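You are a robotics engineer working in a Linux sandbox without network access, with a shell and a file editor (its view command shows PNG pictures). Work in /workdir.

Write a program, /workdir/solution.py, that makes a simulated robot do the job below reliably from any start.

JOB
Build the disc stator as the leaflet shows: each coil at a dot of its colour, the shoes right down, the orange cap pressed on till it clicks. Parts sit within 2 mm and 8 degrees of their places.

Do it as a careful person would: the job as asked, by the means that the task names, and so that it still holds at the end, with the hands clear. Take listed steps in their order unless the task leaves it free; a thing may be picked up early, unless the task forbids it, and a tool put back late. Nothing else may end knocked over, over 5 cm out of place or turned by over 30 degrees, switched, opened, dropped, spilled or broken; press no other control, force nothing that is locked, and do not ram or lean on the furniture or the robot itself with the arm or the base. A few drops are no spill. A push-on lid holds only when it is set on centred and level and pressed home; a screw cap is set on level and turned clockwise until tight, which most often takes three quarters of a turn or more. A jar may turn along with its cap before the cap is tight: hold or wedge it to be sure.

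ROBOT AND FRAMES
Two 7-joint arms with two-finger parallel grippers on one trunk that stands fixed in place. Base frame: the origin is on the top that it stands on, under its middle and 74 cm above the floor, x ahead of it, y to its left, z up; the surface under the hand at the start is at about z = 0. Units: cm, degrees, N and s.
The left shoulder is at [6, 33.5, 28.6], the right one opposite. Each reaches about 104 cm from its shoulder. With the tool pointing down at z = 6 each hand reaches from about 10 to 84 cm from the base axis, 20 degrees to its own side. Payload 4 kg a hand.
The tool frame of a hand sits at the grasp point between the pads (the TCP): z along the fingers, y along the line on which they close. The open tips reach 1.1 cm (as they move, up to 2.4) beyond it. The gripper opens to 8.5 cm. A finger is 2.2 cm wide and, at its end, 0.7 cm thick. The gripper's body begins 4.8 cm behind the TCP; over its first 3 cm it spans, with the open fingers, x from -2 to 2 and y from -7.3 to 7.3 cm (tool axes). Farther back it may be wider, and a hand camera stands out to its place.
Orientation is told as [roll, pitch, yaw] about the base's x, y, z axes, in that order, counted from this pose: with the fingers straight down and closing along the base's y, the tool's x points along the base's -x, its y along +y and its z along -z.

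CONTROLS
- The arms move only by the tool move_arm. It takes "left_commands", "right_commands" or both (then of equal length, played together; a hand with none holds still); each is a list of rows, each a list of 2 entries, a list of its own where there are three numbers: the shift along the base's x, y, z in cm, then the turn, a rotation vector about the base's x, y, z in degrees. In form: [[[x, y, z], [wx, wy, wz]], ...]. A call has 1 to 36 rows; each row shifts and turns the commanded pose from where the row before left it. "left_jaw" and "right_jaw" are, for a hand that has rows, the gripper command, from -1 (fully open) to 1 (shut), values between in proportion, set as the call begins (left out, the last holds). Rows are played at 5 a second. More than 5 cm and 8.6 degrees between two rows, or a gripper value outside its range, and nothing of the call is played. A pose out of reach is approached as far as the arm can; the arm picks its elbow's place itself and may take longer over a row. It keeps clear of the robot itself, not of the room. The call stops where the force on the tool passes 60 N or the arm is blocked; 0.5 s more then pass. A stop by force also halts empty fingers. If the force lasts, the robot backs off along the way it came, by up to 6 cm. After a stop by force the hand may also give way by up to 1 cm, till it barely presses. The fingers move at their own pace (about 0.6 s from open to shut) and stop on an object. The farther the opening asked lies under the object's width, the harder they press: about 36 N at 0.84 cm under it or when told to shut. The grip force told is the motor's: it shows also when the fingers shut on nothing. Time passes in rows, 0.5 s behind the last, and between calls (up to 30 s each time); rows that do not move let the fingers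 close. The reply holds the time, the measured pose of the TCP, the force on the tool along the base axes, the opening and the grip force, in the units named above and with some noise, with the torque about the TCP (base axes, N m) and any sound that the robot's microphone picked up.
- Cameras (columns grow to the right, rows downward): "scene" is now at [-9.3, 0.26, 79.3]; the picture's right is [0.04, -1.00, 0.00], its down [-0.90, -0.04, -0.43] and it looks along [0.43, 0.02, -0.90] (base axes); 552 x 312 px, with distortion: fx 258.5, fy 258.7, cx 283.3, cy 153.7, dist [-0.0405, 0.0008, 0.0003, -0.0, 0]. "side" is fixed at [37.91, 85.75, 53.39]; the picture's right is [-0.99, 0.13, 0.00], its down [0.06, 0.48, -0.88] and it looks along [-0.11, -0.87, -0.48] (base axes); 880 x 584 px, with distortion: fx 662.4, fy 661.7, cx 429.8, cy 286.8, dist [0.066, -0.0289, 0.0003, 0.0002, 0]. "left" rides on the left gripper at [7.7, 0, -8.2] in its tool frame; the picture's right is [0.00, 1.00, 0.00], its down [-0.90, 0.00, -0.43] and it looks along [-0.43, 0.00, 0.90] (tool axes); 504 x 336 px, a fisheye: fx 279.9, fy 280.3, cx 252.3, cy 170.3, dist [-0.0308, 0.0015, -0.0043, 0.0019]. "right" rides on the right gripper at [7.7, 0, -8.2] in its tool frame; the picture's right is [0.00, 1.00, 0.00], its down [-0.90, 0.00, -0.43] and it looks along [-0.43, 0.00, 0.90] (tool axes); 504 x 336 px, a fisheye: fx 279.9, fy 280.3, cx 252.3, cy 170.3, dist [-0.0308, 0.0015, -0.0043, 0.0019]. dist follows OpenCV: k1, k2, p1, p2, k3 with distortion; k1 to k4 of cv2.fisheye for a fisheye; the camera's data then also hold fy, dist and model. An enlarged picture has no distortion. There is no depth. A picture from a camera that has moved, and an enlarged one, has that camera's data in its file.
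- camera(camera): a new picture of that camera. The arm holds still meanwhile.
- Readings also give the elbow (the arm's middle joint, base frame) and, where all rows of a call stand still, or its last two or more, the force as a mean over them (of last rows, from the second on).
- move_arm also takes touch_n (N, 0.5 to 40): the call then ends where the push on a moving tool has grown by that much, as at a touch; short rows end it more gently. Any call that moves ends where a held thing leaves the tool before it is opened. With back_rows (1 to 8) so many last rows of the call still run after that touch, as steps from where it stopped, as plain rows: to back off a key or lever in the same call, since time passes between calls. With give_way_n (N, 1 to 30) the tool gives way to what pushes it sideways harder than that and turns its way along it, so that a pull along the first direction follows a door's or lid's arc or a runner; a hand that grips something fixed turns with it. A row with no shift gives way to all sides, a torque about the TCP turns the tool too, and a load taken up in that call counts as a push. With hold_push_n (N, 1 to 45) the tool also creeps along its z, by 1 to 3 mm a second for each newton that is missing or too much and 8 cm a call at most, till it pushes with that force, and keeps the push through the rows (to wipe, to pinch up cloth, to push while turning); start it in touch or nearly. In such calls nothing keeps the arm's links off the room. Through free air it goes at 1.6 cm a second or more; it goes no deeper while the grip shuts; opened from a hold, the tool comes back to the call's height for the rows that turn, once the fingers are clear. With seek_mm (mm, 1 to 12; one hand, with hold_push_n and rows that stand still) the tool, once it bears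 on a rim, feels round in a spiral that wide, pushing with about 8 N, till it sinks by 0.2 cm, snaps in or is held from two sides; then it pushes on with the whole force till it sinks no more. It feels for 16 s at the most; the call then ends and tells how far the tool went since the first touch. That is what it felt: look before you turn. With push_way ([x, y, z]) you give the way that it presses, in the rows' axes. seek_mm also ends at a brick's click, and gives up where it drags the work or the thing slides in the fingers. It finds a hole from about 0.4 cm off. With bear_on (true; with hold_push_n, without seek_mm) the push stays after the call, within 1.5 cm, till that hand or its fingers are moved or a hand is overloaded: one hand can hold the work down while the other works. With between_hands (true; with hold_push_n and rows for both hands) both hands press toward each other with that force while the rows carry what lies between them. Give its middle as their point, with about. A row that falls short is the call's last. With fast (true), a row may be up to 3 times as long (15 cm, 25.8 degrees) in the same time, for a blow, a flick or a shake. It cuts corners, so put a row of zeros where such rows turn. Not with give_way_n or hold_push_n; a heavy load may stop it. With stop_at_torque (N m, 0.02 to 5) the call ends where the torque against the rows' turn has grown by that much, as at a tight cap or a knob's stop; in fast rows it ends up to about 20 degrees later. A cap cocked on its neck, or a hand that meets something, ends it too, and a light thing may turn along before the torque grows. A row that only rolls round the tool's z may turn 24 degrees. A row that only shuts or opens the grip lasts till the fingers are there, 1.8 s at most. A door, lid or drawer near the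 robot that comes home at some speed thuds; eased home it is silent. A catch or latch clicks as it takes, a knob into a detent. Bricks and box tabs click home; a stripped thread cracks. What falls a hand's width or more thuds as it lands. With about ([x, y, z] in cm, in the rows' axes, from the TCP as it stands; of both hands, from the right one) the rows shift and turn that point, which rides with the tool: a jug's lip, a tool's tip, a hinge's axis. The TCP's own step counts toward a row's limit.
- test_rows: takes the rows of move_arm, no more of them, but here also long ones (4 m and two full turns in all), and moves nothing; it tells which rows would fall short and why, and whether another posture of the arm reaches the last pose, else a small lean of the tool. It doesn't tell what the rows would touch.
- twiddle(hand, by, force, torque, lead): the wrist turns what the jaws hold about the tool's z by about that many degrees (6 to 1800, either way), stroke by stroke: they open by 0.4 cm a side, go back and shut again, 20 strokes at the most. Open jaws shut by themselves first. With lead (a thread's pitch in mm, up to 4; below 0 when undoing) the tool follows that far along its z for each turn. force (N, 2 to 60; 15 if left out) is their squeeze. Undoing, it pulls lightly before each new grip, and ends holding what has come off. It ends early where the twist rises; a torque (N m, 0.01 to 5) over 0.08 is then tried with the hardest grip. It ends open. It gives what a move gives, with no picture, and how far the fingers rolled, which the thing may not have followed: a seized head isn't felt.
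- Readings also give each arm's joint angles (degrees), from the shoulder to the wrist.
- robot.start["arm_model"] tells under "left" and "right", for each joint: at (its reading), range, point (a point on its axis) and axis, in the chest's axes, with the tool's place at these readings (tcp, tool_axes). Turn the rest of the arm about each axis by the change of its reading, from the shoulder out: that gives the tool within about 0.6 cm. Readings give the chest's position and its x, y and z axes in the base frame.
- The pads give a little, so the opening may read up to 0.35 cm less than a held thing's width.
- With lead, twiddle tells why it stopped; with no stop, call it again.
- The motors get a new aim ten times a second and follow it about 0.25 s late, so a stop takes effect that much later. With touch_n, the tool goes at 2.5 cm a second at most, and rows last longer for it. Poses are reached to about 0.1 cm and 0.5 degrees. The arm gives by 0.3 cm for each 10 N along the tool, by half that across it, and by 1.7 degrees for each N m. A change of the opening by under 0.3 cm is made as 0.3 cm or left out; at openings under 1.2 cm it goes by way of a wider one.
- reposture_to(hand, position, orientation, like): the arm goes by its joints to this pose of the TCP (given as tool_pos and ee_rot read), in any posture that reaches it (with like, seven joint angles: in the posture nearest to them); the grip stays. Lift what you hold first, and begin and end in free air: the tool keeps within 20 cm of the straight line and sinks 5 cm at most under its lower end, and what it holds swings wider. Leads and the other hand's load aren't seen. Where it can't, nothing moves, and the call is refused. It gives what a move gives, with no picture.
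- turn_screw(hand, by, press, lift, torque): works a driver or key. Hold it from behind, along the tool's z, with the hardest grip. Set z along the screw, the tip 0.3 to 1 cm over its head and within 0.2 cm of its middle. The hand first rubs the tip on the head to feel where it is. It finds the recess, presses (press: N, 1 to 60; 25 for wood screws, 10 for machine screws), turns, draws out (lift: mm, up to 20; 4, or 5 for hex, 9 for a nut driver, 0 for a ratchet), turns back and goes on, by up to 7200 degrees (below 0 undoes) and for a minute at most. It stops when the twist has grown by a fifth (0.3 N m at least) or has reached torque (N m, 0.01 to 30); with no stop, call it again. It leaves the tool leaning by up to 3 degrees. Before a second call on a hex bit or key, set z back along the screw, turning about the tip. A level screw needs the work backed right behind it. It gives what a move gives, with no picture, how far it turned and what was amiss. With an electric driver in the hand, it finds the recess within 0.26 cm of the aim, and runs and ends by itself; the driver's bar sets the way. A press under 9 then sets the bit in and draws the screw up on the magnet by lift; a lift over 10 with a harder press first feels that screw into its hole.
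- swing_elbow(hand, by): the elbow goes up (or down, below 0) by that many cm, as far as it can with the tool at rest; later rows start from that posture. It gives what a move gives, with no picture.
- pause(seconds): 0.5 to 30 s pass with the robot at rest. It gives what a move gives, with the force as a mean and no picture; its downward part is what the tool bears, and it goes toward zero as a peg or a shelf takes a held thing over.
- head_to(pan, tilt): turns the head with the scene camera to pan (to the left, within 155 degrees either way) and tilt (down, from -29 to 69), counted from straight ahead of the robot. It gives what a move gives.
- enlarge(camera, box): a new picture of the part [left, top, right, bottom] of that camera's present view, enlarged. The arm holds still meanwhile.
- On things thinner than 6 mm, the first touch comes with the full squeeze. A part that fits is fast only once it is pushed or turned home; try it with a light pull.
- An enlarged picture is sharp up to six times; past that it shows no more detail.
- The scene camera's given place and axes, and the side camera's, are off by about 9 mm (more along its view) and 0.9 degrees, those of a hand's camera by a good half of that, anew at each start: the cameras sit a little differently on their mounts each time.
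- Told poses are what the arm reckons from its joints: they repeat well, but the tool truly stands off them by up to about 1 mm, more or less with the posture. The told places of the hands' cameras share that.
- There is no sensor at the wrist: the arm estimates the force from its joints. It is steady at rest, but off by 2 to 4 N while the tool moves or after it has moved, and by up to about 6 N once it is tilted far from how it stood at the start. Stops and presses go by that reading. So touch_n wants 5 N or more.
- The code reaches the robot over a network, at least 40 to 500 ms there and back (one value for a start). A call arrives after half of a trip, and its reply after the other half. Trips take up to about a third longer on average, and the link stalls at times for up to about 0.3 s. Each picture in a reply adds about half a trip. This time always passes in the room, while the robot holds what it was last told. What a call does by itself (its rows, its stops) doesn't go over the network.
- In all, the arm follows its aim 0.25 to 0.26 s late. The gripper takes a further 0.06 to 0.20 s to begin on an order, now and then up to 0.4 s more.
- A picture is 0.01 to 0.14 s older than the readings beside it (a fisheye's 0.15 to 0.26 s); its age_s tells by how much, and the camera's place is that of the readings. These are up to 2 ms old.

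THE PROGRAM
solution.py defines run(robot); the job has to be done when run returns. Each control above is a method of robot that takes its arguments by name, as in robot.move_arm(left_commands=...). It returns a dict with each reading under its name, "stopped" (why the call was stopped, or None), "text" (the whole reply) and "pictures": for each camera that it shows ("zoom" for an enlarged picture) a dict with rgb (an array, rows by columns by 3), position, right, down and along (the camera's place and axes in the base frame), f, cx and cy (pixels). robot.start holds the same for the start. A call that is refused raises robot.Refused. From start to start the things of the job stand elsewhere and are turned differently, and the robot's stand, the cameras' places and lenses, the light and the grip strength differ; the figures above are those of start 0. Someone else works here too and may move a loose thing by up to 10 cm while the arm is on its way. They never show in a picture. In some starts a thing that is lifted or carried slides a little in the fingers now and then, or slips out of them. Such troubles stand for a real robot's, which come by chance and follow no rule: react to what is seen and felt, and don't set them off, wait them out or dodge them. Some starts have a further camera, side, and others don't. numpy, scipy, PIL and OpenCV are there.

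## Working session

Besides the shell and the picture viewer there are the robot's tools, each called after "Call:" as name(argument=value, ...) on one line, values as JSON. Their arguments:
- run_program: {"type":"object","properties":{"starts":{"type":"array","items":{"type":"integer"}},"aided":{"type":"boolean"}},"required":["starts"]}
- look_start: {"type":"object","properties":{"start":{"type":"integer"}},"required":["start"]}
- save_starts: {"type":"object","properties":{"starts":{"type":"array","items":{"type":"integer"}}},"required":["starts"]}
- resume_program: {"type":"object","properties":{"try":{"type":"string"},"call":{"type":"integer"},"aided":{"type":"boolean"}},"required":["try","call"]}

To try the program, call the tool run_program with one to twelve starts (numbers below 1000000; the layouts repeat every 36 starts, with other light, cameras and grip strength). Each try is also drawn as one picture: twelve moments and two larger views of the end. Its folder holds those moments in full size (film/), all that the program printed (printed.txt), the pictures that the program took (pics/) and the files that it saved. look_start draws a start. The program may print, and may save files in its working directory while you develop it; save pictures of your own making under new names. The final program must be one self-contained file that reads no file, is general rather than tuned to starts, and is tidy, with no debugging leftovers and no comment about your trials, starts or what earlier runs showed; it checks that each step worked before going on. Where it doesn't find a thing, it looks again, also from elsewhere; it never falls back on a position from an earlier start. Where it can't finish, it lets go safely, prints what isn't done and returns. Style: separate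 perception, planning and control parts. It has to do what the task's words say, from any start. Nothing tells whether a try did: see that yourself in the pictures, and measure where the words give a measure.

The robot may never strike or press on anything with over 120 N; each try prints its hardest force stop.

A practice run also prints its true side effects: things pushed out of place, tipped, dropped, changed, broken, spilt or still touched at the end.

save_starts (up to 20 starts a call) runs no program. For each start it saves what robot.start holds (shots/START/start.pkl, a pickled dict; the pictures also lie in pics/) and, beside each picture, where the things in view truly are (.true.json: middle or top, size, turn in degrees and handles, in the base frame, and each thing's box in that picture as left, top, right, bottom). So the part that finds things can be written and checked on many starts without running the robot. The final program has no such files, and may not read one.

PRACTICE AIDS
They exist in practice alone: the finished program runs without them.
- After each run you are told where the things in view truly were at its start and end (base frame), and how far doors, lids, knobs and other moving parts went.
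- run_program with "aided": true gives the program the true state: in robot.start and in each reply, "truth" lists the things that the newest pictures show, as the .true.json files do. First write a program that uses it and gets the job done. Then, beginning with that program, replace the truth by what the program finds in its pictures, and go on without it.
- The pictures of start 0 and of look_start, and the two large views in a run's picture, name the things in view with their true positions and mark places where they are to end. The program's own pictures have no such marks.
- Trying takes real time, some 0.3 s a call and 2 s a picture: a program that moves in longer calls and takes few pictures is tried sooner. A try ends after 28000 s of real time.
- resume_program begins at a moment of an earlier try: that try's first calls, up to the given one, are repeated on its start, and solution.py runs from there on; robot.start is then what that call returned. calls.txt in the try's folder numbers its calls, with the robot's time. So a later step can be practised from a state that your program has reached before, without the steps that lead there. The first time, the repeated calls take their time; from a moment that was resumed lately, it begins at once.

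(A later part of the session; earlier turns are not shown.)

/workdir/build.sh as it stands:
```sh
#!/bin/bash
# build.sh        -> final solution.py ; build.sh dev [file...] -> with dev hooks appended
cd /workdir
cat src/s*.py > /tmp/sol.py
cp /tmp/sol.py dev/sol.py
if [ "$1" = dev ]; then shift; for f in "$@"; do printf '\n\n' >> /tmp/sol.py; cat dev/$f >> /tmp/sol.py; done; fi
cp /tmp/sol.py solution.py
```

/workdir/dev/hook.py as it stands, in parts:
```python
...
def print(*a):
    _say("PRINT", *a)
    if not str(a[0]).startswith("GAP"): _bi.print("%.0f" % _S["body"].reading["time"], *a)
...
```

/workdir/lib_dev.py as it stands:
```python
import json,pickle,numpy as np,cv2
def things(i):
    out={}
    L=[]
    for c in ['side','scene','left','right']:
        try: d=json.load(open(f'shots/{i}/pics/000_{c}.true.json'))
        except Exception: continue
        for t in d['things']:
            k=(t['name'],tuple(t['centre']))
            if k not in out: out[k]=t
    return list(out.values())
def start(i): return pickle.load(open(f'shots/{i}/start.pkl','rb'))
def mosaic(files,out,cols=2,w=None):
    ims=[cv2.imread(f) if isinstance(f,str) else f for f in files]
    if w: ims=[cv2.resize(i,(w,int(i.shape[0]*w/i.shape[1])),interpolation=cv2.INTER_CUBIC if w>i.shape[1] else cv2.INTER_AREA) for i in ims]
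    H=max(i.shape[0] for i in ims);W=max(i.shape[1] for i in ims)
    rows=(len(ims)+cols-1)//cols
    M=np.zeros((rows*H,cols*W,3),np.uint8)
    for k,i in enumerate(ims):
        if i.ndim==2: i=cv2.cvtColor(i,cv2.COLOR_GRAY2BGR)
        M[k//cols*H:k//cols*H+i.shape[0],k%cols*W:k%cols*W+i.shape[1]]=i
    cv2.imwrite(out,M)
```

```bash
cd /workdir && cat src/s8*
```

```text
# =============================================================================
# The job
# =============================================================================

STEPS = [[DISC], list(COILS.values()), [SHOE], [RING], [CAP]]
PATIENCE = 30           # rounds without progress after which the job is given up


def persist(step, times=3):
    """Does a step, and does it again after a setback."""
    for _ in range(times - 1):
        with contextlib.suppress(Setback):
            return step()
    return step()


class Planner:
    """Chooses what to take next, with which hand, and where to bring it."""

    def __init__(self, bench, mover):
        self.bench, self.mover = bench, mover

    def price(self, plan):
        return plan.cost + 15 * (plan.hand != self.mover.hand) + 45 * (not plan.seats)

    def fitting(self, thing, but):
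        seats = [self.bench.yoke.pose @ seat for seat in self.bench.seats(thing.shape)]
        plans = [plan_fitting(self.mover.space(hand, but), hand, thing, seats) for hand in HANDS]
        return min(filter(None, plans), key=self.price, default=None)

    def free_spots(self, thing, count):
        """Roomy places within easy reach, and what each costs."""
        spots, space = self.bench.spots(), self.mover.space("left", [thing])
        footprint = np.insert(grid(thing.shape.radius, 0.8) + 0.3 * Z, 3, 0, axis=1)
        gaps = space.gaps(make_pose(spots), footprint, space.blocks)
        reach = np.array([np.linalg.norm((spots - arm.shoulder)[:, :2], axis=1)
                          for arm in self.mover.body.linkages.values()])
        costs = np.maximum(0, np.abs(reach - 45) - 15).sum(0) + 0.1 * np.linalg.norm(spots - thing.middle, axis=1)
        costs += np.where(gaps > 0.7, 8 * (4 - gaps), np.inf)
        order = np.argsort(costs)[:count]
        return spots[order], costs[order]

    def shifting(self, thing):
        """A plan to stand a thing where it can be taken from above, or at least to lay it down less tilted."""
        spots, costs = self.free_spots(thing, 12)
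        for _ in range(4):
            plans = [plan_shifting(self.mover.space(hand, [thing]), hand, thing, spots, costs) for hand in HANDS]
            plan = min(filter(None, plans), key=self.price, default=None)
            if plan is None:
                return None
            standing = Thing(thing.shape, Thing(thing.shape, plan.goal).levelled([0]))
            onward = self.fitting(standing, [thing])
            plan.cost += onward.cost if onward else 100
            if onward or not standing.upright:
                break
            costs[np.linalg.norm((spots - standing.middle)[:, :2], axis=1) < 4] += 100
        return plan

    def laying(self):
        """Where to set the held part down."""
        mover = self.mover
        thing = Thing(mover.load.shape, mover.tool @ mover.load.pose)
        goal, cost = plan_laying(mover.space(mover.hand), thing, mover.tool, mover.grip, *self.free_spots(thing, 20))
        if cost == np.inf:
            raise Failure(f"there is no place to set the {thing.shape.name} down")
        return goal

    def plan(self, thing):
        plans = [self.fitting(thing, [thing])]
        if not plans[0] or self.price(plans[0]) > 65:
            plans.append(self.shifting(thing))
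        return min(filter(None, plans), key=self.price, default=None)

    def choose(self, things):
        """A part that has just failed once or is in the way on the stator, or else the easiest and surest."""
        def trouble(thing):
            plan = self.fitting(thing, [thing])
            doubt = 200 * max(0, 0.55 - thing.score) + (-200 if thing.setbacks == 1 else 90 * thing.setbacks)
            return (self.price(plan) if plan else 100) + doubt - 250 * self.bench.on_stator(thing.middle)

        return min(things, key=trouble)


class Job:
    def __init__(self, robot):
        self.body, self.bench = Body(robot), Bench()
        self.mover = Mover(self.body, self.bench)
        self.scout = Scout(self.body, self.bench, self.mover)
        self.planner = Planner(self.bench, self.mover)

    def carry_out(self):
        try:
            self.prepare()
            for shapes in STEPS:
                self.complete(shapes)
        except (Setback, Failure) as trouble:
            print(f"Stopped: {trouble}.")
        self.withdraw()
        missing = [f"{self.bench.missing(shape)} x {shape.name}" for shape in PARTS if self.bench.missing(shape)]
        print(f"Not fitted: {', '.join(missing)}." if missing else "The stator is built.")

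    def withdraw(self):
        """Puts down whatever is still held, and takes the hand clear."""
        mover = self.mover
        with contextlib.suppress(Setback):
            if mover.load:
                mover.feel((shifted(mover.tool, -mover.tool[2, 3] * Z), 0.45))
                mover.let_go(mover.grip + TIGHT_PLAY)
                mover.back_off(STAND_OFF)
        with contextlib.suppress(Setback):
            mover.park()

    def prepare(self):
        """Gets the arms out of the way, looks round, and calibrates both hands' cameras on the bare yoke."""
        scout, linkages = self.scout, self.body.linkages
        for step in (self.mover.unfold, scout.find_fixtures, partial(scout.survey, PARTS)):
            persist(step)
        first = (self.bench.known([DISC]) or [self.bench.yoke])[0].middle
        for hand in sorted(HANDS, key=lambda hand: -distance(linkages[hand].shoulder, first)):
            with contextlib.suppress(Setback):
                persist(partial(scout.use, hand))

    def complete(self, shapes):
        """Fits all parts of one step of the leaflet."""
        bench, rounds = self.bench, 0
        if SHOE in shapes and (sites := [bench.tray] if bench.tray else bench.known(shapes)):
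            with contextlib.suppress(Setback):
                self.scout.scan(shapes, sites[0].middle)
        while wanted := [shape for shape in shapes if bench.missing(shape)]:
            count = len(bench.built)
            try:
                self.advance(wanted)
            except Setback as setback:
                print(f"Trying again: {setback}.")
                if isinstance(setback, Dropped):
                    bench.lost.append(setback.thing)
                    self.mover.lift(4)
            rounds += 1
            if len(bench.built) > count:
                self.mover.forgive()
                rounds = 0
            elif rounds > PATIENCE:
                raise Failure("too many setbacks in a row")

    def advance(self, wanted):
        """Does the next thing: frees the hand, looks for what went astray, or handles a part."""
        bench = self.bench
        if self.mover.load:
            self.set_down(self.planner.laying())
        elif bench.lost:
            self.scout.look_for(bench.lost.pop())
        else:
            self.scout.search(wanted)
            self.handle(self.planner.choose(bench.known(wanted)))

    def approach(self, thing):
        """Measures a part from two places and ends with the fingers short of it: the plan, and the grasp."""
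        mover, scout = self.mover, self.scout
        plan, looked = self.planner.plan(thing), None
        for _ in range(5):
            if plan:
                scout.use(plan.hand)
            if looked != (mover.hand or ""):
                like = plan and make_pose(rotation=turn(Z, 70 * (thing.setbacks - 1))) @ plan.grasp
                view, options = scout.inspect(thing, like, [plan.hand] if plan else HANDS)
                plan, looked = self.planner.plan(thing), mover.hand
                continue
            if plan is None:
                raise Setback(f"no way was found to take the {thing.shape.name}")
            grip = inverse(thing.pose) @ plan.grasp
            mover.travel(plan.grasp @ flat_pose(0, 0, -STAND_OFF), plan.width + plan.play)
            scout.confirm(thing, view, options)
            grasp = thing.pose @ grip
            if np.linalg.norm((grasp - plan.grasp)[:3, 3]) < 0.7 and angle_between(grasp, plan.grasp) < 9:
                return plan, grasp
            plan = self.planner.plan(thing)
        raise Setback(f"the {thing.shape.name} could not be measured")

    def handle(self, thing):
        """Takes a part and fits it, or moves it to where it can be taken better."""
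        bench, mover = self.bench, self.mover
        thing.setbacks += 1
        if thing.setbacks > 3 and thing.score < 0.5:
            return bench.refute(thing)
        seat = bench.seat_near(thing)
        if seat is not None and thing.setbacks % 2:
            self.scout.look_at(thing.middle, 17, opening=5.0)
            bench.loose.remove(thing)
            return self.settle(thing.shape, seat, thing.setbacks)
        plan, grasp = self.approach(thing)
        mover.take(thing, grasp, plan.width, plan.play)
        bench.loose.remove(thing)
        bench.vacated.append(thing.middle)
        self.body.clicks = 0
        mover.pull_out(max(2.5, bench.on_stator(thing.middle) * (POST_TOP + 1 - thing.pose[2, 3])))
        if not plan.seats:
            return self.set_down(plan.goal)
        seat = min(bench.seats(thing.shape), key=lambda seat: np.abs(bench.yoke.pose @ seat - plan.goal).sum())
        self.fit_in(seat)
        return self.settle(thing.shape, seat)

    def set_down(self, goal):
        mover = self.mover
        shape = mover.load.shape
        mover.travel(shifted(goal, 2.5 * Z) @ inverse(mover.load.pose))
        self.scout.measure_load()
        tool = goal @ inverse(mover.load.pose)
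        mover.feel((shifted(tool, 0.8 * Z), 0.45), (shifted(tool, -0.4 * Z), 0.12))
        mover.let_go(mover.grip + FINGER_PLAY)
        mover.back_off(STAND_OFF)
        self.bench.loose.append(Thing(shape, Thing(shape, goal).levelled([0]), doubt=0.2))

    def fit_in(self, seat):
        """Lines the held part up with its seat, lowers it by touch and lets go."""
        bench, mover = self.bench, self.mover
        shape = mover.load.shape
        entry = (TOOTH_TOP if shape.period == 360 else POST_TOP) - seat[2, 3]
        lowest, enough = {RING: (0.7, 0.95), CAP: (0.1, 0.8)}.get(shape, (-0.3, 0.3))

        def tool_at(height):
            return shifted(bench.yoke.pose @ seat, height * Z) @ inverse(mover.load.pose)

        def gap():
            return (mover.tool @ mover.load.pose)[2, 3] - (bench.yoke.pose @ seat)[2, 3]

        mover.travel(tool_at(entry + 1.5))
        self.scout.measure_hover(seat)
        for _ in range(3):
            mover.slide(tool_at(entry + 0.5))
            self.scout.measure_hover(seat)
            mover.feel((tool_at(entry + 0.3), 0.1), (tool_at(entry - 0.3), 0.1),
                       (tool_at(max(lowest + 0.05, 0.35)), 0.3), (tool_at(lowest), 0.12))
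            print("GAP", shape.name, round(gap(), 2), "entry", round(entry, 2))
            touch = gap()
            if touch > enough:
                mover.wiggle()
                print("GAP after seek", round(gap(), 2))
            if gap() <= enough or gap() <= min(enough + 0.4, touch - 0.5):
                mover.let_go(mover.grip + TIGHT_PLAY)
                return mover.lift(4.5)
            mover.lift(entry + 0.5 - gap(), 0.5)
        mover.lift(1.5)
        raise Setback(f"the {shape.name} does not go in")

    def push_home(self, shape, seat):
        """Presses a part down with the finger tips; the cap harder and harder, till it clicks."""
        mover, clicks = self.mover, self.body.clicks
        opening = 0.0 if shape in (SHOE, CAP) else 2.2
        top = self.bench.yoke.pose @ seat @ flat_pose(0, 0, shape.height + finger_reach(opening))
        poses = top @ make_pose(rotation=turn(Z, range(90, 450, 180 if shape.period == 360 else 15)) @ TOOL_DOWN)
        costs = mover.space(mover.hand).costs(shifted(poses, 4 * Z), hand_balls(opening))
        pose = poses[np.argmin(costs + [0.1 * angle_between(pose, mover.tool) for pose in poses])]
        mover.travel(shifted(pose, 3.5 * Z), opening)
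        mover.feel((shifted(pose, 1.5 * Z), 0.45), (shifted(pose, -0.3 * Z), 0.2))
        print("GAP touch", round(mover.tool[2, 3] - pose[2, 3], 2))
        for force in (15, 25, 35, 45) if shape is CAP else (15,):
            if self.body.clicks == clicks:
                mover.press(force)
                print("GAP press", force, self.body.clicks, round(mover.tool[2, 3] - pose[2, 3], 2))
        mover.lift(4)
        mover.slide(shifted(pose, 3.5 * Z), opening=5.0)

    def settle(self, shape, seat, setbacks=0):
        """Makes sure that a part is right down in its seat; if it is not, it counts as loose again."""
        bench, pushed = self.bench, shape is CAP
        try:
            if pushed:
                self.push_home(shape, seat)
            while True:
                part = self.scout.measure_seated(shape, seat)
                offset = inverse(bench.yoke.pose @ seat) @ part.pose
                print("GAP seated", round(part.score, 2), offset[:3, 3].round(2), spin_of(offset[:3, :3]).round(1))
                height, tilt = (0.3, 5) if pushed else (0.15, 2.5)
                down = part.score > 0.3 and offset[2, 3] < height and tilt_of(offset) < tilt
                if self.body.clicks if shape is CAP else down:
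                    return bench.built.append(Thing(shape, seat))
                if pushed or part.score < 0.3 or offset[2, 3] > 1.0:
                    raise Setback(f"the {shape.name} is not down in its seat")
                pushed = True
                self.push_home(shape, seat)
        except Setback:
            bench.loose.append(Thing(shape, bench.yoke.pose @ seat, setbacks=setbacks))
            raise


def run(robot):
    Job(robot).carry_out()
```

```bash
cd /workdir && cat dev/lg.sh dev/hook.py dev/resume.sh; dev/lg.sh 016_start24 255 300 600 | cut -c1-600 | head -60
```

```text
#!/bin/bash
# lg.sh RUN FROM TO [all] : log lines between sim times
f=$(ls -d /workdir/runs/$1* | tail -1)/log.txt
if [ -n "$4" ]; then awk -v a=$2 -v b=$3 '$1>=a && $1<=b' $f | cut -c1-${4} | awk '{$2="";print}'; else awk -v a=$2 -v b=$3 '$1>=a && $1<=b' $f | grep -v '   #\| known ' | cut -c1-165 | awk '{$2="";print}'; fi
# ---- development logging ----
import pickle as _pk, time as _tm, builtins as _bi, traceback as _tb
_LOG = open("log.txt", "w"); _EV = []; _S = {}
def _say(*a):
    b = _S.get("body"); _bi.print("%6.1f %4.0f" % (b.reading["time"] if b else 0, _tm.time() - _S.setdefault("t0", _tm.time())), *a, file=_LOG, flush=True)
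def print(*a):
    _say("PRINT", *a)
    if not str(a[0]).startswith("GAP"): _bi.print("%.0f" % _S["body"].reading["time"], *a)
def _r(v, n=2): return np.round(np.asarray(v, float), n).tolist()
def _tell(t): return f"{t.shape.name[:9]} {_r(t.pose[:3,3])} yaw {yaw_of(t.pose):.1f} tilt {tilt_of(t.pose):.1f} s {t.score:.2f}"
def _wrap(owner, name, after=None, before=None):
    old = getattr(owner, name) if owner else globals()[name]
    def new(*a, **k):
        if before: before(*a, **k)
        r = old(*a, **k)
        if after: after(r, *a, **k)
        return r
    setattr(owner, name, new) if owner else globals().__setitem__(name, new)
def _call(r, body, control, **k):
    _S["body"] = body
    if "truth" in r: _S["truth"] = r["truth"]
    if control in ("camera", "enlarge"):
        _S["pic"] = dict(list(r["pictures"].values())[0], camera=k["camera"], call=_S["calls"]); return
    h = k.get("hand") or ("left" if "left_commands" in k else "right")
    opt = {a: (round(b, 2) if isinstance(b, float) else b) for a, b in k.items() if "commands" not in a and a not in ("position", "orientation", "like", "hand")}
    extra = ""
    if r.get("stopped") or "hold_push_n" in k or "heard" in r["text"] or "reach" in r["text"]:
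        extra = " || " + " ; ".join(l for l in r["text"].split("\n") if not any(w in l for w in ("_tool_pos", "_ee_rot", "_force:", "_torque", "_opening", "joint angles", "_elbow", "chest ", "head pan", "time:", "joints allow", "mean force"))).replace("the force on the tool changed by as much as was asked; the commanded pose now lies on the row's line, as far along as the tool", "TOUCH")[:420]
    _say(f"  #{_S['calls']}", control, h[0], len(k.get(h + "_commands", ())), opt or "", _r(r[h + "_tool_pos"]), "F", _r(r[h + "_force"], 0), "o", r[h + "_opening"], "q3 %.0f q7 %.0f" % tuple(np.array(r[h + "_joint angles"])[[2, 6]]), extra)
_wrap(Body, "call", _call, lambda *a, **k: _S.update(calls=_S.get("calls", 0) + 1))
def _view(r, self, picture, *a, **k):
    self.index = next((i for i, e in enumerate(_EV) if e[0] == "view" and e[1]["picture"]["rgb"] is picture["rgb"]), None)
    if self.index is None or _EV[self.index][1]["picture"].get("call"):
        if "pic" in _S and _S["pic"]["rgb"] is picture["rgb"]:
            job = _S["job"]; hand = _S["pic"]["camera"]
            e = dict(picture=_S["pic"], tint=a[0], away=a[4] if len(a) > 4 else np.inf, pose=self.pose, tool=self.tool, opening=job.body.opening(hand) if hand in HANDS else None, truth=_S.get("truth"), by=[f.name for f in _tb.extract_stack()[-7:-2] if f.name != "new"], time=job.body.reading["time"],
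                     built=[(t.shape.name, t.pose) for t in job.bench.built], things=[(t.shape.name, t.pose.copy()) for t in job.bench.fixtures() + job.bench.loose], load=job.mover.load and (job.mover.load.shape.name, job.mover.load.pose))
            if self.index is None: self.index = len(_EV); _EV.append(("view", e))
            else: _EV[self.index] = ("view", e)
_wrap(View, "__init__", _view)
def _fit(r, views, thing, *a, **k):
    by = [f.name for f in _tb.extract_stack()[-5:-2] if f.name not in ("new", "<genexpr>", "<listcomp>")][-1]
    if by not in ("matches", "find_leaflet", "refit"):
        _EV.append(("fit", dict(by=by, views=[v.index for v in views], name=thing.shape.name, start=thing.pose, pose=r.pose, score=r.score)))
        if by == "measure_yoke": _say("fit", by, [v.index for v in views], _tell(r), "moved", _r(r.middle - thing.middle), _r(spin_of(r.pose[:3, :3] @ thing.pose[:3, :3].T), 1))
_wrap(None, "fit", _fit)
def _matches(r, view, shape, *a, **k):
    if view.tool is not None and r:
        _EV.append(("fit", dict(by="matches", views=[view.index], name=shape.name, start=r[0].pose, pose=r[0].pose, score=r[0].score)))
_wrap(None, "matches", _matches)
def _refit(r, view, thing, *a):
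    _EV.append(("fit", dict(by="refit", views=[view.index], name=thing.shape.name, start=thing.pose, pose=r.pose, score=r.score)))
    ax = view.tool[:3, :3]
    _say("refit", view.index, _tell(r), "slid", _r((r.middle - thing.middle) @ ax), _r(spin_of(r.pose[:3, :3] @ thing.pose[:3, :3].T) @ ax, 1))
_wrap(None, "refit", _refit)
_wrap(Planner, "plan", lambda r, p, t: _say("plan", r and (r.hand, "seat" if r.seats else "SHIFT", _r(r.goal[:3, 3], 1), "lean %.0f" % (180 - tilt_of(r.grasp)), "w %.2f cost %.0f" % (r.width, r.cost))))
_wrap(Scout, "scan", lambda r, s, sh, p, *a: _say("scan", _r(p, 0), [_tell(t) for t in s.bench.known(sh)], s.bench.tray and _tell(s.bench.tray)))
_wrap(Scout, "scan_stator", lambda r, s, sh, *a: _say("scan_stator", [_tell(t) for t in s.bench.known(sh)]))
_wrap(Scout, "inspect", lambda r, s, t, *a: _say("inspected", r[0].index, _tell(t), [(round(float(o.score), 2), int(tilt_of(o.pose))) for o in r[1][:4]]))
_wrap(Scout, "confirm", lambda r, s, t, *a: _say("confirmed", _tell(t)))
_wrap(None, "calibrate", lambda r, *a: _say("calibrated", _r(r[0][:3, 3]), _r(spin_of(r[0][:3, :3])), _r(r[1][:3, 3]), "yaw %.2f" % yaw_of(r[1])))
_wrap(None, "dot_colours", lambda r, *a: _say("dots", r))
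_wrap(Scout, "survey", lambda r, s, *a, **k: [_say("known", _tell(t)) for t in s.bench.fixtures() + s.bench.loose])
def _dump(j):
    b = j.bench; f = lambda t: t and (t.shape.name, t.pose.tolist(), float(t.score), t.doubt)
    return dict(fix=[f(t) for t in (b.nest, b.yoke, b.leaflet, b.tray)], loose=[f(t) for t in b.loose], built=[f(t) for t in b.built], dots=b.dots,
                vacated=[v.tolist() for v in b.vacated], mounts={h: m.tolist() for h, m in j.body.mounts.items()}, hand=j.mover.hand, calls=_S["calls"],
                pics={h: (t.tolist(), {k: (v.shape if k == "rgb" else np.asarray(v).tolist()) for k, v in p.items()}) for h, (t, p) in j.body.hand_pictures.items()},
                model=_S["model"], tints={k: v.tolist() for k, v in j.body.tints.items()})
def _handle(j, t):
    _say("HANDLE", _tell(t), "after call", _S["calls"]); _bi.print(repr(_dump(j)), file=open("states.txt", "a"))
_wrap(Job, "handle", before=_handle)
def _restore(robot, s):
    shapes = {x.name: x for x in (*PARTS, YOKE, NEST, TRAY, LEAFLET)}; g = lambda t: t and Thing(shapes[t[0]], np.array(t[1]), t[2], t[3])
    pics = {h: dict(p, rgb=np.zeros(p["rgb"], "u1")) for h, (t, p) in s["pics"].items()}
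    first = robot.pause(seconds=0.5); robot.start.update(first); robot.start["arm_model"] = s["model"]; robot.start["pictures"] = pics
    j = Job(robot); b = j.bench; _S["calls"] = s["calls"] + 1
    j.body.hand_pictures = {h: (np.array(t), pics[h]) for h, (t, p) in s["pics"].items()}
    b.nest, b.yoke, b.leaflet, b.tray = map(g, s["fix"]); b.loose = list(map(g, s["loose"])); b.built = list(map(g, s["built"])); b.dots = s["dots"]
    b.vacated = [np.array(v) for v in s["vacated"]]; j.body.mounts = {h: np.array(m) for h, m in s["mounts"].items()}; j.mover.hand = s["hand"]
    j.body.tints = {k: np.array(v, "f4") for k, v in s["tints"].items()}
    j.prepare = lambda: None
    return j
_wrap(Job, "__init__", lambda r, j, robot: _S.update(job=j, body=j.body, model={h: {k: np.asarray(v).tolist() for k, v in robot.start["arm_model"][h].items()} for h in HANDS}))
_run = run
def run(robot):
    t0 = _tm.time()
    try: _restore(robot, _STATE).carry_out() if "_STATE" in globals() else _run(robot)
    except Exception: _say(_tb.format_exc()); _bi.print(_tb.format_exc()[-500:])
    _say("END calls", _S.get("calls"), "real %.0f cpu %.0f" % (_tm.time() - t0, _tm.process_time()))
    for kind, e in _EV:
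        if kind == "view": e["picture"] = dict(e["picture"], rgb=cv2.imencode(".png", e["picture"]["rgb"])[1])
    _pk.dump(_EV, open("log.pkl", "wb"))
#!/bin/bash
# resume.sh RUNPREFIX CALL [extra hook files]: builds solution.py that restores the state saved after that call
cd /workdir; d=$(ls -d runs/$1* | tail -1); c=$2; shift; shift
echo "_STATE = $(grep "'calls': $c," $d/states.txt | tail -1)" > dev/_state.py
./build.sh dev hook.py _state.py "$@"; echo $d $c $(wc -c < dev/_state.py)
256.9  #101 move_arm r 19 [42.4, -19.12, 10.23] F [-1.0, 0.0, 1.0] o 8.51 q3 91 q7 2
256.9  inspected 120 yellow co [42.4, -12.78, 0.0] yaw 166.9 tilt 0.0 s 0.96 [(0.96, 1)]
256.9  plan ('right', 'seat', [25.6, 14.1, 1.7], 'lean 0', 'w 3.24 cost 1')
259.6  #103 move_arm r 3 {'right_jaw': -0.09} [42.4, -12.8, 7.57] F [-1.0, 1.0, -0.0] o 4.59 q3 101 q7 -11
259.6  confirmed yellow co [42.42, -12.77, 0.0] yaw 168.0 tilt 0.0 s 0.93
263.0  #105 move_arm r 10 {'touch_n': 7.0} [42.36, -12.82, 3.57] F [-2.0, 1.0, 2.0] o 4.59 q3 106 q7 -13
264.3  #106 move_arm r 1 {'right_jaw': 0.59} [42.36, -12.82, 3.58] F [-2.0, 0.0, 2.0] o 3.25 q3 106 q7 -14
265.4  #107 move_arm r 2 [42.39, -12.81, 6.14] F [-2.0, 0.0, -2.0] o 3.25 q3 103 q7 -12
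267.9  #108 move_arm r 13 [30.9, -7.62, 6.61] F [-1.0, -0.0, 1.0] o 3.25 q3 95 q7 -41 || right hand out of reach, approached as far as the arm can: row 4 (row 4: joint 1 at its end (1 is at the shoulder); short by 1.3 cm and 0.0 degrees)
271.4  #109 move_arm r 11 [32.57, -5.97, 41.07] F [-0.0, 1.0, 1.0] o 3.25 q3 83 q7 -4
271.4  PRINT Trying again: reposture_to was refused: it found no way there; nothing moved.
274.1  #111 move_arm r 12 [36.84, -2.75, 28.31] F [-2.0, 1.0, 2.0] o 3.25 q3 96 q7 -8 || right hand out of reach, approached as far as the arm can: row 5 (row 5: joint 1 at its end (1 is at the shoulder); short by 3.5 cm and 0.0 degrees)
276.4  #112 move_arm r 5 [33.14, -6.4, 41.12] F [-2.0, 0.0, -1.0] o 3.25 q3 86 q7 -3
276.4  PRINT Trying again: reposture_to was refused: it found no way there; nothing moved.
279.1  #114 move_arm r 12 [37.42, -2.77, 27.62] F [-2.0, -0.0, -0.0] o 3.25 q3 96 q7 -10 || right hand out of reach, approached as far as the arm can: row 5 (row 5: joint 1 at its end (1 is at the shoulder); short by 2.8 cm and 0.0 degrees)
281.6  #115 move_arm r 6 [33.37, -6.68, 41.15] F [-3.0, 2.0, 0.0] o 3.25 q3 85 q7 -4
281.6  PRINT Trying again: reposture_to was refused: it found no way there; nothing moved.
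284.3  #117 move_arm r 12 [37.86, -2.77, 26.9] F [-2.0, 0.0, 0.0] o 3.25 q3 95 q7 -12 || right hand out of reach, approached as far as the arm can: row 5 (row 5: joint 1 at its end (1 is at the shoulder); short by 1.9 cm and 0.0 degrees)
286.9  #118 move_arm r 6 [33.6, -6.96, 41.11] F [-1.0, 1.0, -1.0] o 3.25 q3 83 q7 -6
286.9  PRINT Trying again: reposture_to was refused: it found no way there; nothing moved.
289.5  #120 move_arm r 12 [38.06, -2.91, 26.75] F [-2.0, 1.0, 1.0] o 3.25 q3 96 q7 -12 || right hand out of reach, approached as far as the arm can: row 5 (row 5: joint 1 at its end (1 is at the shoulder); short by 1.8 cm and 0.0 degrees)
291.9  #121 move_arm r 6 [33.67, -6.99, 41.06] F [-1.0, 1.0, 1.0] o 3.25 q3 84 q7 -6
291.9  PRINT Trying again: reposture_to was refused: it found no way there; nothing moved.
294.6  #123 move_arm r 12 [38.36, -2.83, 26.29] F [-2.0, 1.0, 0.0] o 3.25 q3 97 q7 -11 || right hand out of reach, approached as far as the arm can: row 5 (row 5: joint 1 at its end (1 is at the shoulder); short by 1.2 cm and 1.0 degrees)
297.1  #124 move_arm r 6 [33.74, -7.09, 41.09] F [-3.0, 1.0, -1.0] o 3.25 q3 85 q7 -5
297.1  PRINT Trying again: reposture_to was refused: it found no way there; nothing moved.
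299.8  #126 move_arm r 12 [38.44, -2.82, 26.04] F [-2.0, -0.0, 0.0] o 3.25 q3 94 q7 -14 || right hand out of reach, approached as far as the arm can: row 5 (row 5: joint 1 at its end (1 is at the shoulder); short by 1.0 cm and 0.0 degrees)
```

```bash
cd /workdir && python3 -c "
from lib_dev import *
import numpy as np
s=start(24)
for h in ('left','right'):
    m=s['arm_model'][h]; print(h, m['range'], m['at']); print(np.round(m['point'],1).tolist())
print(s['text'][:1500])
"; dev/lg.sh 016_start24 0 258 200 | grep -o "#[0-9]* [a-z_]* [lr] .*q7 -\?[0-9]*" | awk '{print}' | sed 's/F \[[^]]*\]//; s/{[^}]*}//' | cut -c1-90
```

```text
left [[-175.0, 175.0], [-126.0, 126.0], [-175.0, 175.0], [2.0, 145.0], [-175.0, 175.0], [-117.0, 117.0], [-175.0, 175.0]] [-7.87, 29.12, 33.11, 80.85, -15.99, 74.72, -138.15]
[[6.0, 33.0, -12.8], [5.9, 33.5, 0.0], [16.0, 35.6, 18.4], [26.5, 36.5, 36.6], [41.8, 49.4, 30.9], [49.5, 56.2, 28.1], [49.5, 56.2, 11.4]]
right [[-175.0, 175.0], [-126.0, 126.0], [-175.0, 175.0], [2.0, 145.0], [-175.0, 175.0], [-117.0, 117.0], [-175.0, 175.0]] [48.35, 24.91, 0.39, 84.51, -0.19, 70.56, 132.06]
[[6.0, -33.0, -12.8], [6.4, -33.4, 0.0], [12.8, -27.2, 19.1], [18.2, -20.1, 38.2], [30.9, -5.1, 31.2], [37.6, 2.3, 27.7], [37.5, 2.4, 11.0]]
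time: 0.0
left_tool_pos: [49.46, 56.22, 25.76]
left_ee_rot: [0.0, 0.0, 0.0]
left_force: [0.0, 0.0, 0.0]
left_torque: [0.0, 0.0, 0.0]
left_opening: 8.51
left_grip_force: 0.0
left_joint angles: [-7.9, 29.1, 33.1, 80.8, -16.0, 74.7, -138.2]
left_elbow: [26.51, 36.51, 65.2]
right_tool_pos: [37.55, 2.37, 25.33]
right_ee_rot: [0.0, 0.0, 0.0]
right_force: [0.0, 0.0, 0.0]
right_torque: [0.0, 0.0, 0.0]
right_opening: 8.51
right_grip_force: 0.0
right_joint angles: [48.3, 24.9, 0.4, 84.5, -0.2, 70.6, 132.1]
right_elbow: [18.21, -20.12, 66.71]
chest position: [0.0, -0.01, 28.58]
chest axes: [[1.0, 0.0, 0.0], [0.0, 1.0, 0.0], [0.0, 0.0, 1.0]]
head pan, tilt: [39.5, 64.8]
#1 move_arm l 4 [49.41, 56.16, 41.07]  o 8.51 q3 35 q7 -141
#2 move_arm r 4 [37.53, 2.32, 41.03]  o 8.51 q3 -1 q7 132
#3 reposture_to l 0 [3.33, 62.9, 41.03]  o 8.51 q3 14 q7 -140
#4 reposture_to r 0 [3.37, -62.89, 41.0]  o 8.51 q3 -1 q7 132
#5 head_to r 0  [3.39, -62.89, 41.04]  o 8.51 q3 -1 q7 132
#7 head_to r 0  [3.39, -62.89, 41.03]  o 8.51 q3 -1 q7 132
#18 move_arm r 26 [36.39, 11.68, 16.97]  o 8.51 q3 -46 q7 110
#20 move_arm r 9 [28.07, 9.59, 10.0]  o 8.51 q3 -32 q7 50
#22 move_arm r 17 [27.03, 9.05, 16.01]  o 8.51 q3 15 q7 -71
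#24 move_arm r 9 [26.55, 17.21, 8.98]  o 8.51 q3 27 q7 -122
#26 move_arm r 28 [3.35, -62.86, 40.96]  o 8.51 q3 68 q7 -138
#27 move_arm l 21 [28.71, 6.1, 16.99]  o 8.51 q3 -46 q7 -163
#29 move_arm l 4 [31.09, 10.53, 8.82]  o 8.51 q3 -43 q7 -156
#31 move_arm l 24 [29.22, 13.81, 14.83]  o 8.51 q3 -107 q7 14
#33 move_arm l 9 [34.09, 12.07, 7.81]  o 8.51 q3 -101 q7 77
#35 move_arm l 17 [37.19, 33.79, 15.21]  o 8.51 q3 -108 q7 -7
#37 move_arm l 5  [40.72, 27.92, 6.94]  o 4.37 q3 -83 q7 -34
#39 move_arm l 10  [40.23, 28.31, 2.97]  o 4.37 q3 -79 q7 -36
#40 move_arm l 1  [40.22, 28.3, 2.97]  o 3.0 q3 -79 q7 -36
#41 move_arm l 2 [40.26, 28.26, 5.58]  o 3.0 q3 -82 q7 -35
#42 move_arm l 8 [29.34, 11.84, 9.67]  o 3.0 q3 -86 q7 -50
#44 move_arm l 2 [29.43, 11.71, 8.67]  o 3.0 q3 -85 q7 -50
#46 move_arm l 25  [29.37, 11.75, 4.38]  o 3.0 q3 -79 q7 -53
#47 move_arm l 1  [29.38, 11.76, 4.38]  o 3.56 q3 -79 q7 -53
#48 move_arm l 3 [29.39, 11.81, 8.86]  o 3.56 q3 -84 q7 -50
#50 move_arm l 9 [17.37, -12.78, 10.18]  o 3.56 q3 -62 q7 -133
#52 move_arm l 3  [23.27, -11.9, 7.6]  o 4.68 q3 -68 q7 -111
#54 move_arm l 10  [23.15, -12.0, 3.54]  o 4.68 q3 -64 q7 -113
#55 move_arm l 1  [23.15, -11.99, 3.53]  o 3.25 q3 -64 q7 -113
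#56 move_arm l 2 [23.12, -11.95, 6.04]  o 3.25 q3 -66 q7 -112
#57 move_arm l 16 [32.92, 9.89, 9.03]  o 3.25 q3 -91 q7 8
#59 move_arm l 2 [32.86, 9.85, 7.85]  o 3.25 q3 -89 q7 7
#61 move_arm l 21  [32.81, 9.9, 5.18]  o 3.25 q3 -85 q7 6
#62 move_arm l 1  [32.84, 9.88, 5.17]  o 3.75 q3 -85 q7 6
#63 move_arm l 3 [32.79, 9.9, 9.67]  o 3.81 q3 -91 q7 8
#65 move_arm l 4 [29.17, 1.07, 10.22]  o 3.81 q3 -93 q7 6
#67 move_arm l 3  [29.26, 1.07, 17.3]  o 8.51 q3 -100 q7 10
#69 move_arm l 6 [34.7, -0.56, 10.22]  o 8.51 q3 -85 q7 -27
#71 move_arm l 3  [35.21, -6.26, 7.56]  o 4.59 q3 -77 q7 -22
#73 move_arm l 10  [35.26, -6.19, 3.61]  o 4.59 q3 -74 q7 -24
#74 move_arm l 1  [35.29, -6.17, 3.6]  o 3.25 q3 -74 q7 -24
#75 move_arm l 2 [35.26, -6.17, 6.13]  o 3.25 q3 -76 q7 -23
#76 move_arm l 14 [29.32, 7.78, 9.09]  o 3.25 q3 -95 q7 59
#78 move_arm l 2 [29.19, 7.77, 7.93]  o 3.25 q3 -94 q7 58
#80 move_arm l 21  [29.26, 7.84, 5.25]  o 3.25 q3 -90 q7 57
#81 move_arm l 1  [29.27, 7.8, 5.25]  o 3.81 q3 -90 q7 56
#82 move_arm l 3 [29.22, 7.87, 9.73]  o 3.81 q3 -96 q7 59
#84 move_arm l 24 [36.27, 0.29, 10.22]  o 3.81 q3 -65 q7 -111
#86 move_arm l 4  [41.81, 0.85, 7.54]  o 4.68 q3 -65 q7 -101
#88 move_arm l 10  [41.7, 0.6, 3.62]  o 4.68 q3 -61 q7 -103
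#89 move_arm l 1  [41.7, 0.59, 3.61]  o 3.25 q3 -61 q7 -103
#90 move_arm l 2 [41.67, 0.63, 6.1]  o 3.25 q3 -64 q7 -102
#91 move_arm l 11 [32.89, 14.07, 9.05]  o 3.25 q3 -84 q7 -43
#93 move_arm l 2 [32.89, 14.07, 8.12]  o 3.25 q3 -82 q7 -45
#95 move_arm l 21  [32.83, 14.17, 5.26]  o 3.25 q3 -78 q7 -48
#96 move_arm l 1  [32.86, 14.17, 5.25]  o 3.81 q3 -78 q7 -48
#97 move_arm l 3 [32.92, 14.12, 9.77]  o 3.81 q3 -84 q7 -43
#99 move_arm l 26 [3.38, 62.9, 40.98]  o 3.81 q3 -112 q7 -85
#100 move_arm r 20 [34.51, -51.7, 24.83]  o 8.51 q3 87 q7 -61
#101 move_arm r 19 [42.4, -19.12, 10.23]  o 8.51 q3 91 q7 2
```

```bash
cd /workdir && grep -h "out of reach" runs/01[456]_*/log.txt | grep -o "(row [0-9]*: [^;]*;" | sed 's/row [0-9]*: //' | sort | uniq -c; for r in 016_start10 016_start23 016_start9; do echo $r; grep -n "out of reach\|refused" runs/$r/log.txt | head -4 | cut -c1-260; done; grep -h "reposture_to" runs/01[456]_*/log.txt | grep -v refused | wc -l; grep -c refused runs/01[456]_*/log.txt
```

```text
    114 (joint 1 at its end (1 is at the shoulder);
      2 (the arm would meet the robot's body;
016_start10
152: 252.7  591   #104 move_arm r 16  [30.5, -7.55, 7.51] F [1.0, 3.0, 1.0] o 3.24 q3 93 q7 -33  || right hand out of reach, approached as far as the arm can: row 8 (row 8: joint 1 at its end (1 is at the shoulder); short by 0.6 cm and 0.0 degrees)
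154: 256.0  596 PRINT Trying again: reposture_to was refused: it found no way there; nothing moved.
155: 259.1  601   #107 move_arm r 12  [36.53, -3.66, 16.63] F [2.0, 2.0, 0.0] o 3.24 q3 95 q7 -6  || right hand out of reach, approached as far as the arm can: row 8 (row 8: joint 1 at its end (1 is at the shoulder); short by 1.1 cm and 0.0 degrees)
157: 262.0  606 PRINT Trying again: reposture_to was refused: it found no way there; nothing moved.
016_start23
150: 244.1  510   #100 move_arm r 16  [74.27, -14.4, 5.76] F [1.0, -1.0, -2.0] o 4.12 q3 90 q7 -55  || right hand out of reach, approached as far as the arm can: row 2 (row 2: joint 1 at its end (1 is at the shoulder); short by 3.2 cm and 2.0 degrees)
152: 248.6  516 PRINT Trying again: reposture_to was refused: it found no way there; nothing moved.
153: 253.0  523   #103 move_arm r 15  [40.53, -3.81, 11.97] F [1.0, -1.0, -0.0] o 4.12 q3 91 q7 -92  || right hand out of reach, approached as far as the arm can: row 11 (row 11: joint 1 at its end (1 is at the shoulder); short by 1.8 cm and 1.0 degrees)
155: 256.4  528 PRINT Trying again: reposture_to was refused: it found no way there; nothing moved.
016_start9
174: 253.0  611   #116 move_arm r 17  [29.34, -8.07, 7.62] F [-0.0, 1.0, 0.0] o 3.24 q3 94 q7 -83  || right hand out of reach, approached as far as the arm can: row 9 (row 9: joint 1 at its end (1 is at the shoulder); short by 1.5 cm and 2.0 degrees)
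176: 256.3  616 PRINT Trying again: reposture_to was refused: it found no way there; nothing moved.
177: 259.4  621   #119 move_arm r 12  [39.13, -3.58, 13.42] F [0.0, 1.0, 1.0] o 3.24 q3 94 q7 -64  || right hand out of reach, approached as far as the arm can: row 9 (row 9: joint 1 at its end (1 is at the shoulder); short by 1.1 cm and 0.0 degrees)
179: 262.6  626 PRINT Trying again: reposture_to was refused: it found no way there; nothing moved.
55
runs/014_start12/log.txt:0
runs/014_start17/log.txt:0
runs/014_start2/log.txt:0
runs/014_start4/log.txt:0
runs/015_start2/log.txt:0
runs/015_start20/log.txt:0
runs/015_start26/log.txt:0
runs/015_start29/log.txt:0
runs/015_start31/log.txt:0
runs/015_start5/log.txt:0
runs/016_start10/log.txt:31
runs/016_start13/log.txt:0
runs/016_start15/log.txt:0
runs/016_start19/log.txt:0
runs/016_start22/log.txt:0
runs/016_start23/log.txt:31
runs/016_start24/log.txt:31
runs/016_start3/log.txt:0
runs/016_start32/log.txt:0
runs/016_start34/log.txt:0
runs/016_start7/log.txt:0
runs/016_start9/log.txt:13
```

```bash
cd /workdir && ls -la runs/016_start24; sed -n 99,111p runs/016_start24/calls.txt | cut -c1-200; grep -n "HANDLE" runs/016_start24/log.txt | head -6
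```

```text
total 13248
drwxr-xr-x  2 agent agent     4096 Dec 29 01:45 .
drwxr-xr-x 38 agent agent     4096 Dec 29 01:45 ..
-rw-r--r--  1 agent agent     3500 Jan  1  1970 calls.txt
-rw-r--r--  1 agent agent  1345178 Jan  1  1970 film.png
-rw-r--r--  1 agent agent 11993417 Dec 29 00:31 log.pkl
-rw-r--r--  1 agent agent    30316 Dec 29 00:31 log.txt
-rw-r--r--  1 agent agent     2747 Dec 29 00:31 printed.txt
-rw-r--r--  1 agent agent   119074 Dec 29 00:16 solution.py
-rw-r--r--  1 agent agent    46056 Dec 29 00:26 states.txt
99 247.3 s move_arm
100 252.2 s move_arm
101 256.9 s move_arm
102 257.2 s enlarge
103 259.6 s move_arm
104 259.9 s enlarge
105 263.0 s move_arm
106 264.3 s move_arm
107 265.4 s move_arm
108 267.9 s move_arm
109 271.4 s move_arm
110 274.1 s move_arm
111 276.4 s move_arm
38: 123.0  379 HANDLE insulatin [40.14, 28.76, 0.0] yaw 47.7 tilt 0.0 s 0.73 after call 34
76: 152.1  422 HANDLE yellow co [23.21, -12.65, 0.0] yaw 82.1 tilt 0.0 s 0.86 after call 49
98: 179.1  470 HANDLE red coil [26.27, -3.98, 0.0] yaw 11.0 tilt 0.0 s 0.86 after call 64
104: 185.0  479 HANDLE red coil [35.31, -6.3, 0.0] yaw 7.2 tilt 0.0 s 0.85 after call 68
126: 211.3  528 HANDLE blue coil [42.07, 0.38, 0.0] yaw 103.1 tilt 0.0 s 0.80 after call 83
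148: 240.4  583 HANDLE yellow co [43.06, -13.37, 0.0] yaw 168.0 tilt 0.0 s 0.85 after call 98
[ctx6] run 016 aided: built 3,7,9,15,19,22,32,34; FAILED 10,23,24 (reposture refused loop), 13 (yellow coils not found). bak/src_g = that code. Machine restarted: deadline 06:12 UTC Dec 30
```

```bash
cd /workdir && cat > dev/probe1.py <<'EOF'
def run(robot):
    def show(tag, r, h="right"):
        print(tag, "t", r["time"], np.round(r[h+"_joint angles"]).tolist(), "elbow", r[h+"_elbow"], r[h+"_tool_pos"], r.get("stopped"), [l[:160] for l in r["text"].split("\n") if not any(w in l for w in ("_tool_pos", "_ee_rot", "_force", "_torque", "_opening", "joint angles", "_elbow:", "chest ", "head pan", "time:"))])
    r = robot.pause(seconds=0.5); show("start", r); show("left", r, "left")
    for by in (10, 10, 20, 20):
        try:
            r = robot.swing_elbow(hand="right", by=by); show(f"swing {by}", r)
        except robot.Refused as e: print("refused", e)
EOF
./build.sh dev probe1.py
```

```text
(no output)
```

Call:
resume_program(try="runs/016_start24", call=107, aided=true)

```text
start 24: the program ran to its end; ended at 272 s after 5 calls; force stops 0; side effects: ds coil4 is still touched; picture: runs/017_start24/film.png
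truly, at the start (base frame, cm): insulating disc middle [40.0, 28.5, 0.7], turned -73.0 degrees; red coil middle [26.3, -3.5, 1.1], turned 9.0 degrees; pole shoe middle [30.6, 45.0, 1.3], turned 0.0 degrees; yellow coil middle [23.1, -12.0, 1.1], turned 83.0 degrees; pole shoe middle [30.6, 39.5, 1.3], turned 0.0 degrees; blue coil middle [7.1, -13.0, 1.1], turned -84.0 degrees; pole shoe middle [30.6, 34.0, 1.3], turned 0.0 degrees; red coil middle [31.1, -14.7, 1.1], turned 9.0 degrees; pole shoe middle [24.4, 50.6, 0.9], turned 32.0 degrees; yellow coil middle [42.4, -12.8, 1.1], turned 167.0 degrees; pole shoe middle [24.6, 39.5, 1.3], turned 0.0 degrees; blue coil middle [41.7, 0.7, 1.1], turned 102.0 degrees; pole shoe middle [24.6, 34.0, 1.3], turned 0.0 degrees; connection ring middle [17.1, -4.9, 0.7], turned -118.0 degrees; lock cap middle [44.8, -5.1, 0.8], turned -106.0 degrees; toothed stator yoke middle [29.2, 12.0, 3.0], turned -90.0 degrees
truly, at the end (base frame, cm): insulating disc middle [29.2, 12.0, 2.1], turned -90.0 degrees; red coil middle [29.2, 7.8, 2.8], turned -90.0 degrees; pole shoe middle [30.6, 45.0, 1.3], turned 0.0 degrees; yellow coil middle [32.8, 9.9, 2.8], turned -30.0 degrees; pole shoe middle [30.6, 39.5, 1.3], turned 0.0 degrees; blue coil middle [7.1, -13.0, 1.1], turned -84.0 degrees; pole shoe middle [30.6, 34.0, 1.3], turned 0.0 degrees; red coil middle [31.1, -14.7, 1.1], turned 9.0 degrees; pole shoe middle [24.4, 50.6, 0.9], turned 32.0 degrees; yellow coil middle [42.4, -12.8, 3.6], turned 167.0 degrees; pole shoe middle [24.6, 39.5, 1.3], turned 0.0 degrees; blue coil middle [32.9, 14.1, 2.8], turned 31.0 degrees; pole shoe middle [24.6, 34.0, 1.3], turned 0.0 degrees; connection ring middle [17.1, -4.9, 0.7],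 turned -118.0 degrees; lock cap middle [44.8, -5.1, 0.8], turned -106.0 degrees; toothed stator yoke middle [29.2, 12.0, 3.0], turned -90.0 degrees
start t 266.8 [164.0, -64.0, 103.0, 113.0, 69.0, 69.0, -12.0] elbow [42.3, -42.31, 47.68] [42.38, -12.82, 6.08] None ['left_mean force: [-0.04, -0.63, -0.27]', 'right_mean force: [-1.91, -0.05, -1.43]']
left t 266.8 [-161.0, 32.0, -112.0, 88.0, 30.0, 103.0, -84.0] elbow [-15.11, 38.7, 64.6] [3.37, 62.89, 40.98] None ['left_mean force: [-0.04, -0.63, -0.27]', 'right_mean force: [-1.91, -0.05, -1.43]']
swing 10 t 268.6 [171.0, -48.0, 124.0, 112.0, 54.0, 50.0, 1.0] elbow [36.9, -36.39, 57.01] [42.4, -12.8, 6.11] None []
swing 10 t 269.9 [174.0, -45.0, 130.0, 112.0, 49.0, 46.0, 6.0] elbow [35.6, -34.7, 58.5] [42.39, -12.82, 6.1] None ['right hand out of reach, approached as far as the arm can: row 1']
swing 20 t 271.1 [175.0, -44.0, 133.0, 112.0, 46.0, 45.0, 8.0] elbow [34.99, -33.81, 59.11] [42.38, -12.82, 6.08] None ['right hand out of reach, approached as far as the arm can: row 1']
swing 20 t 272.3 [175.0, -44.0, 133.0, 112.0, 47.0, 45.0, 8.0] elbow [34.99, -33.81, 59.11] [42.38, -12.82, 6.08] None ['right hand out of reach, approached as far as the arm can: row 1']
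```

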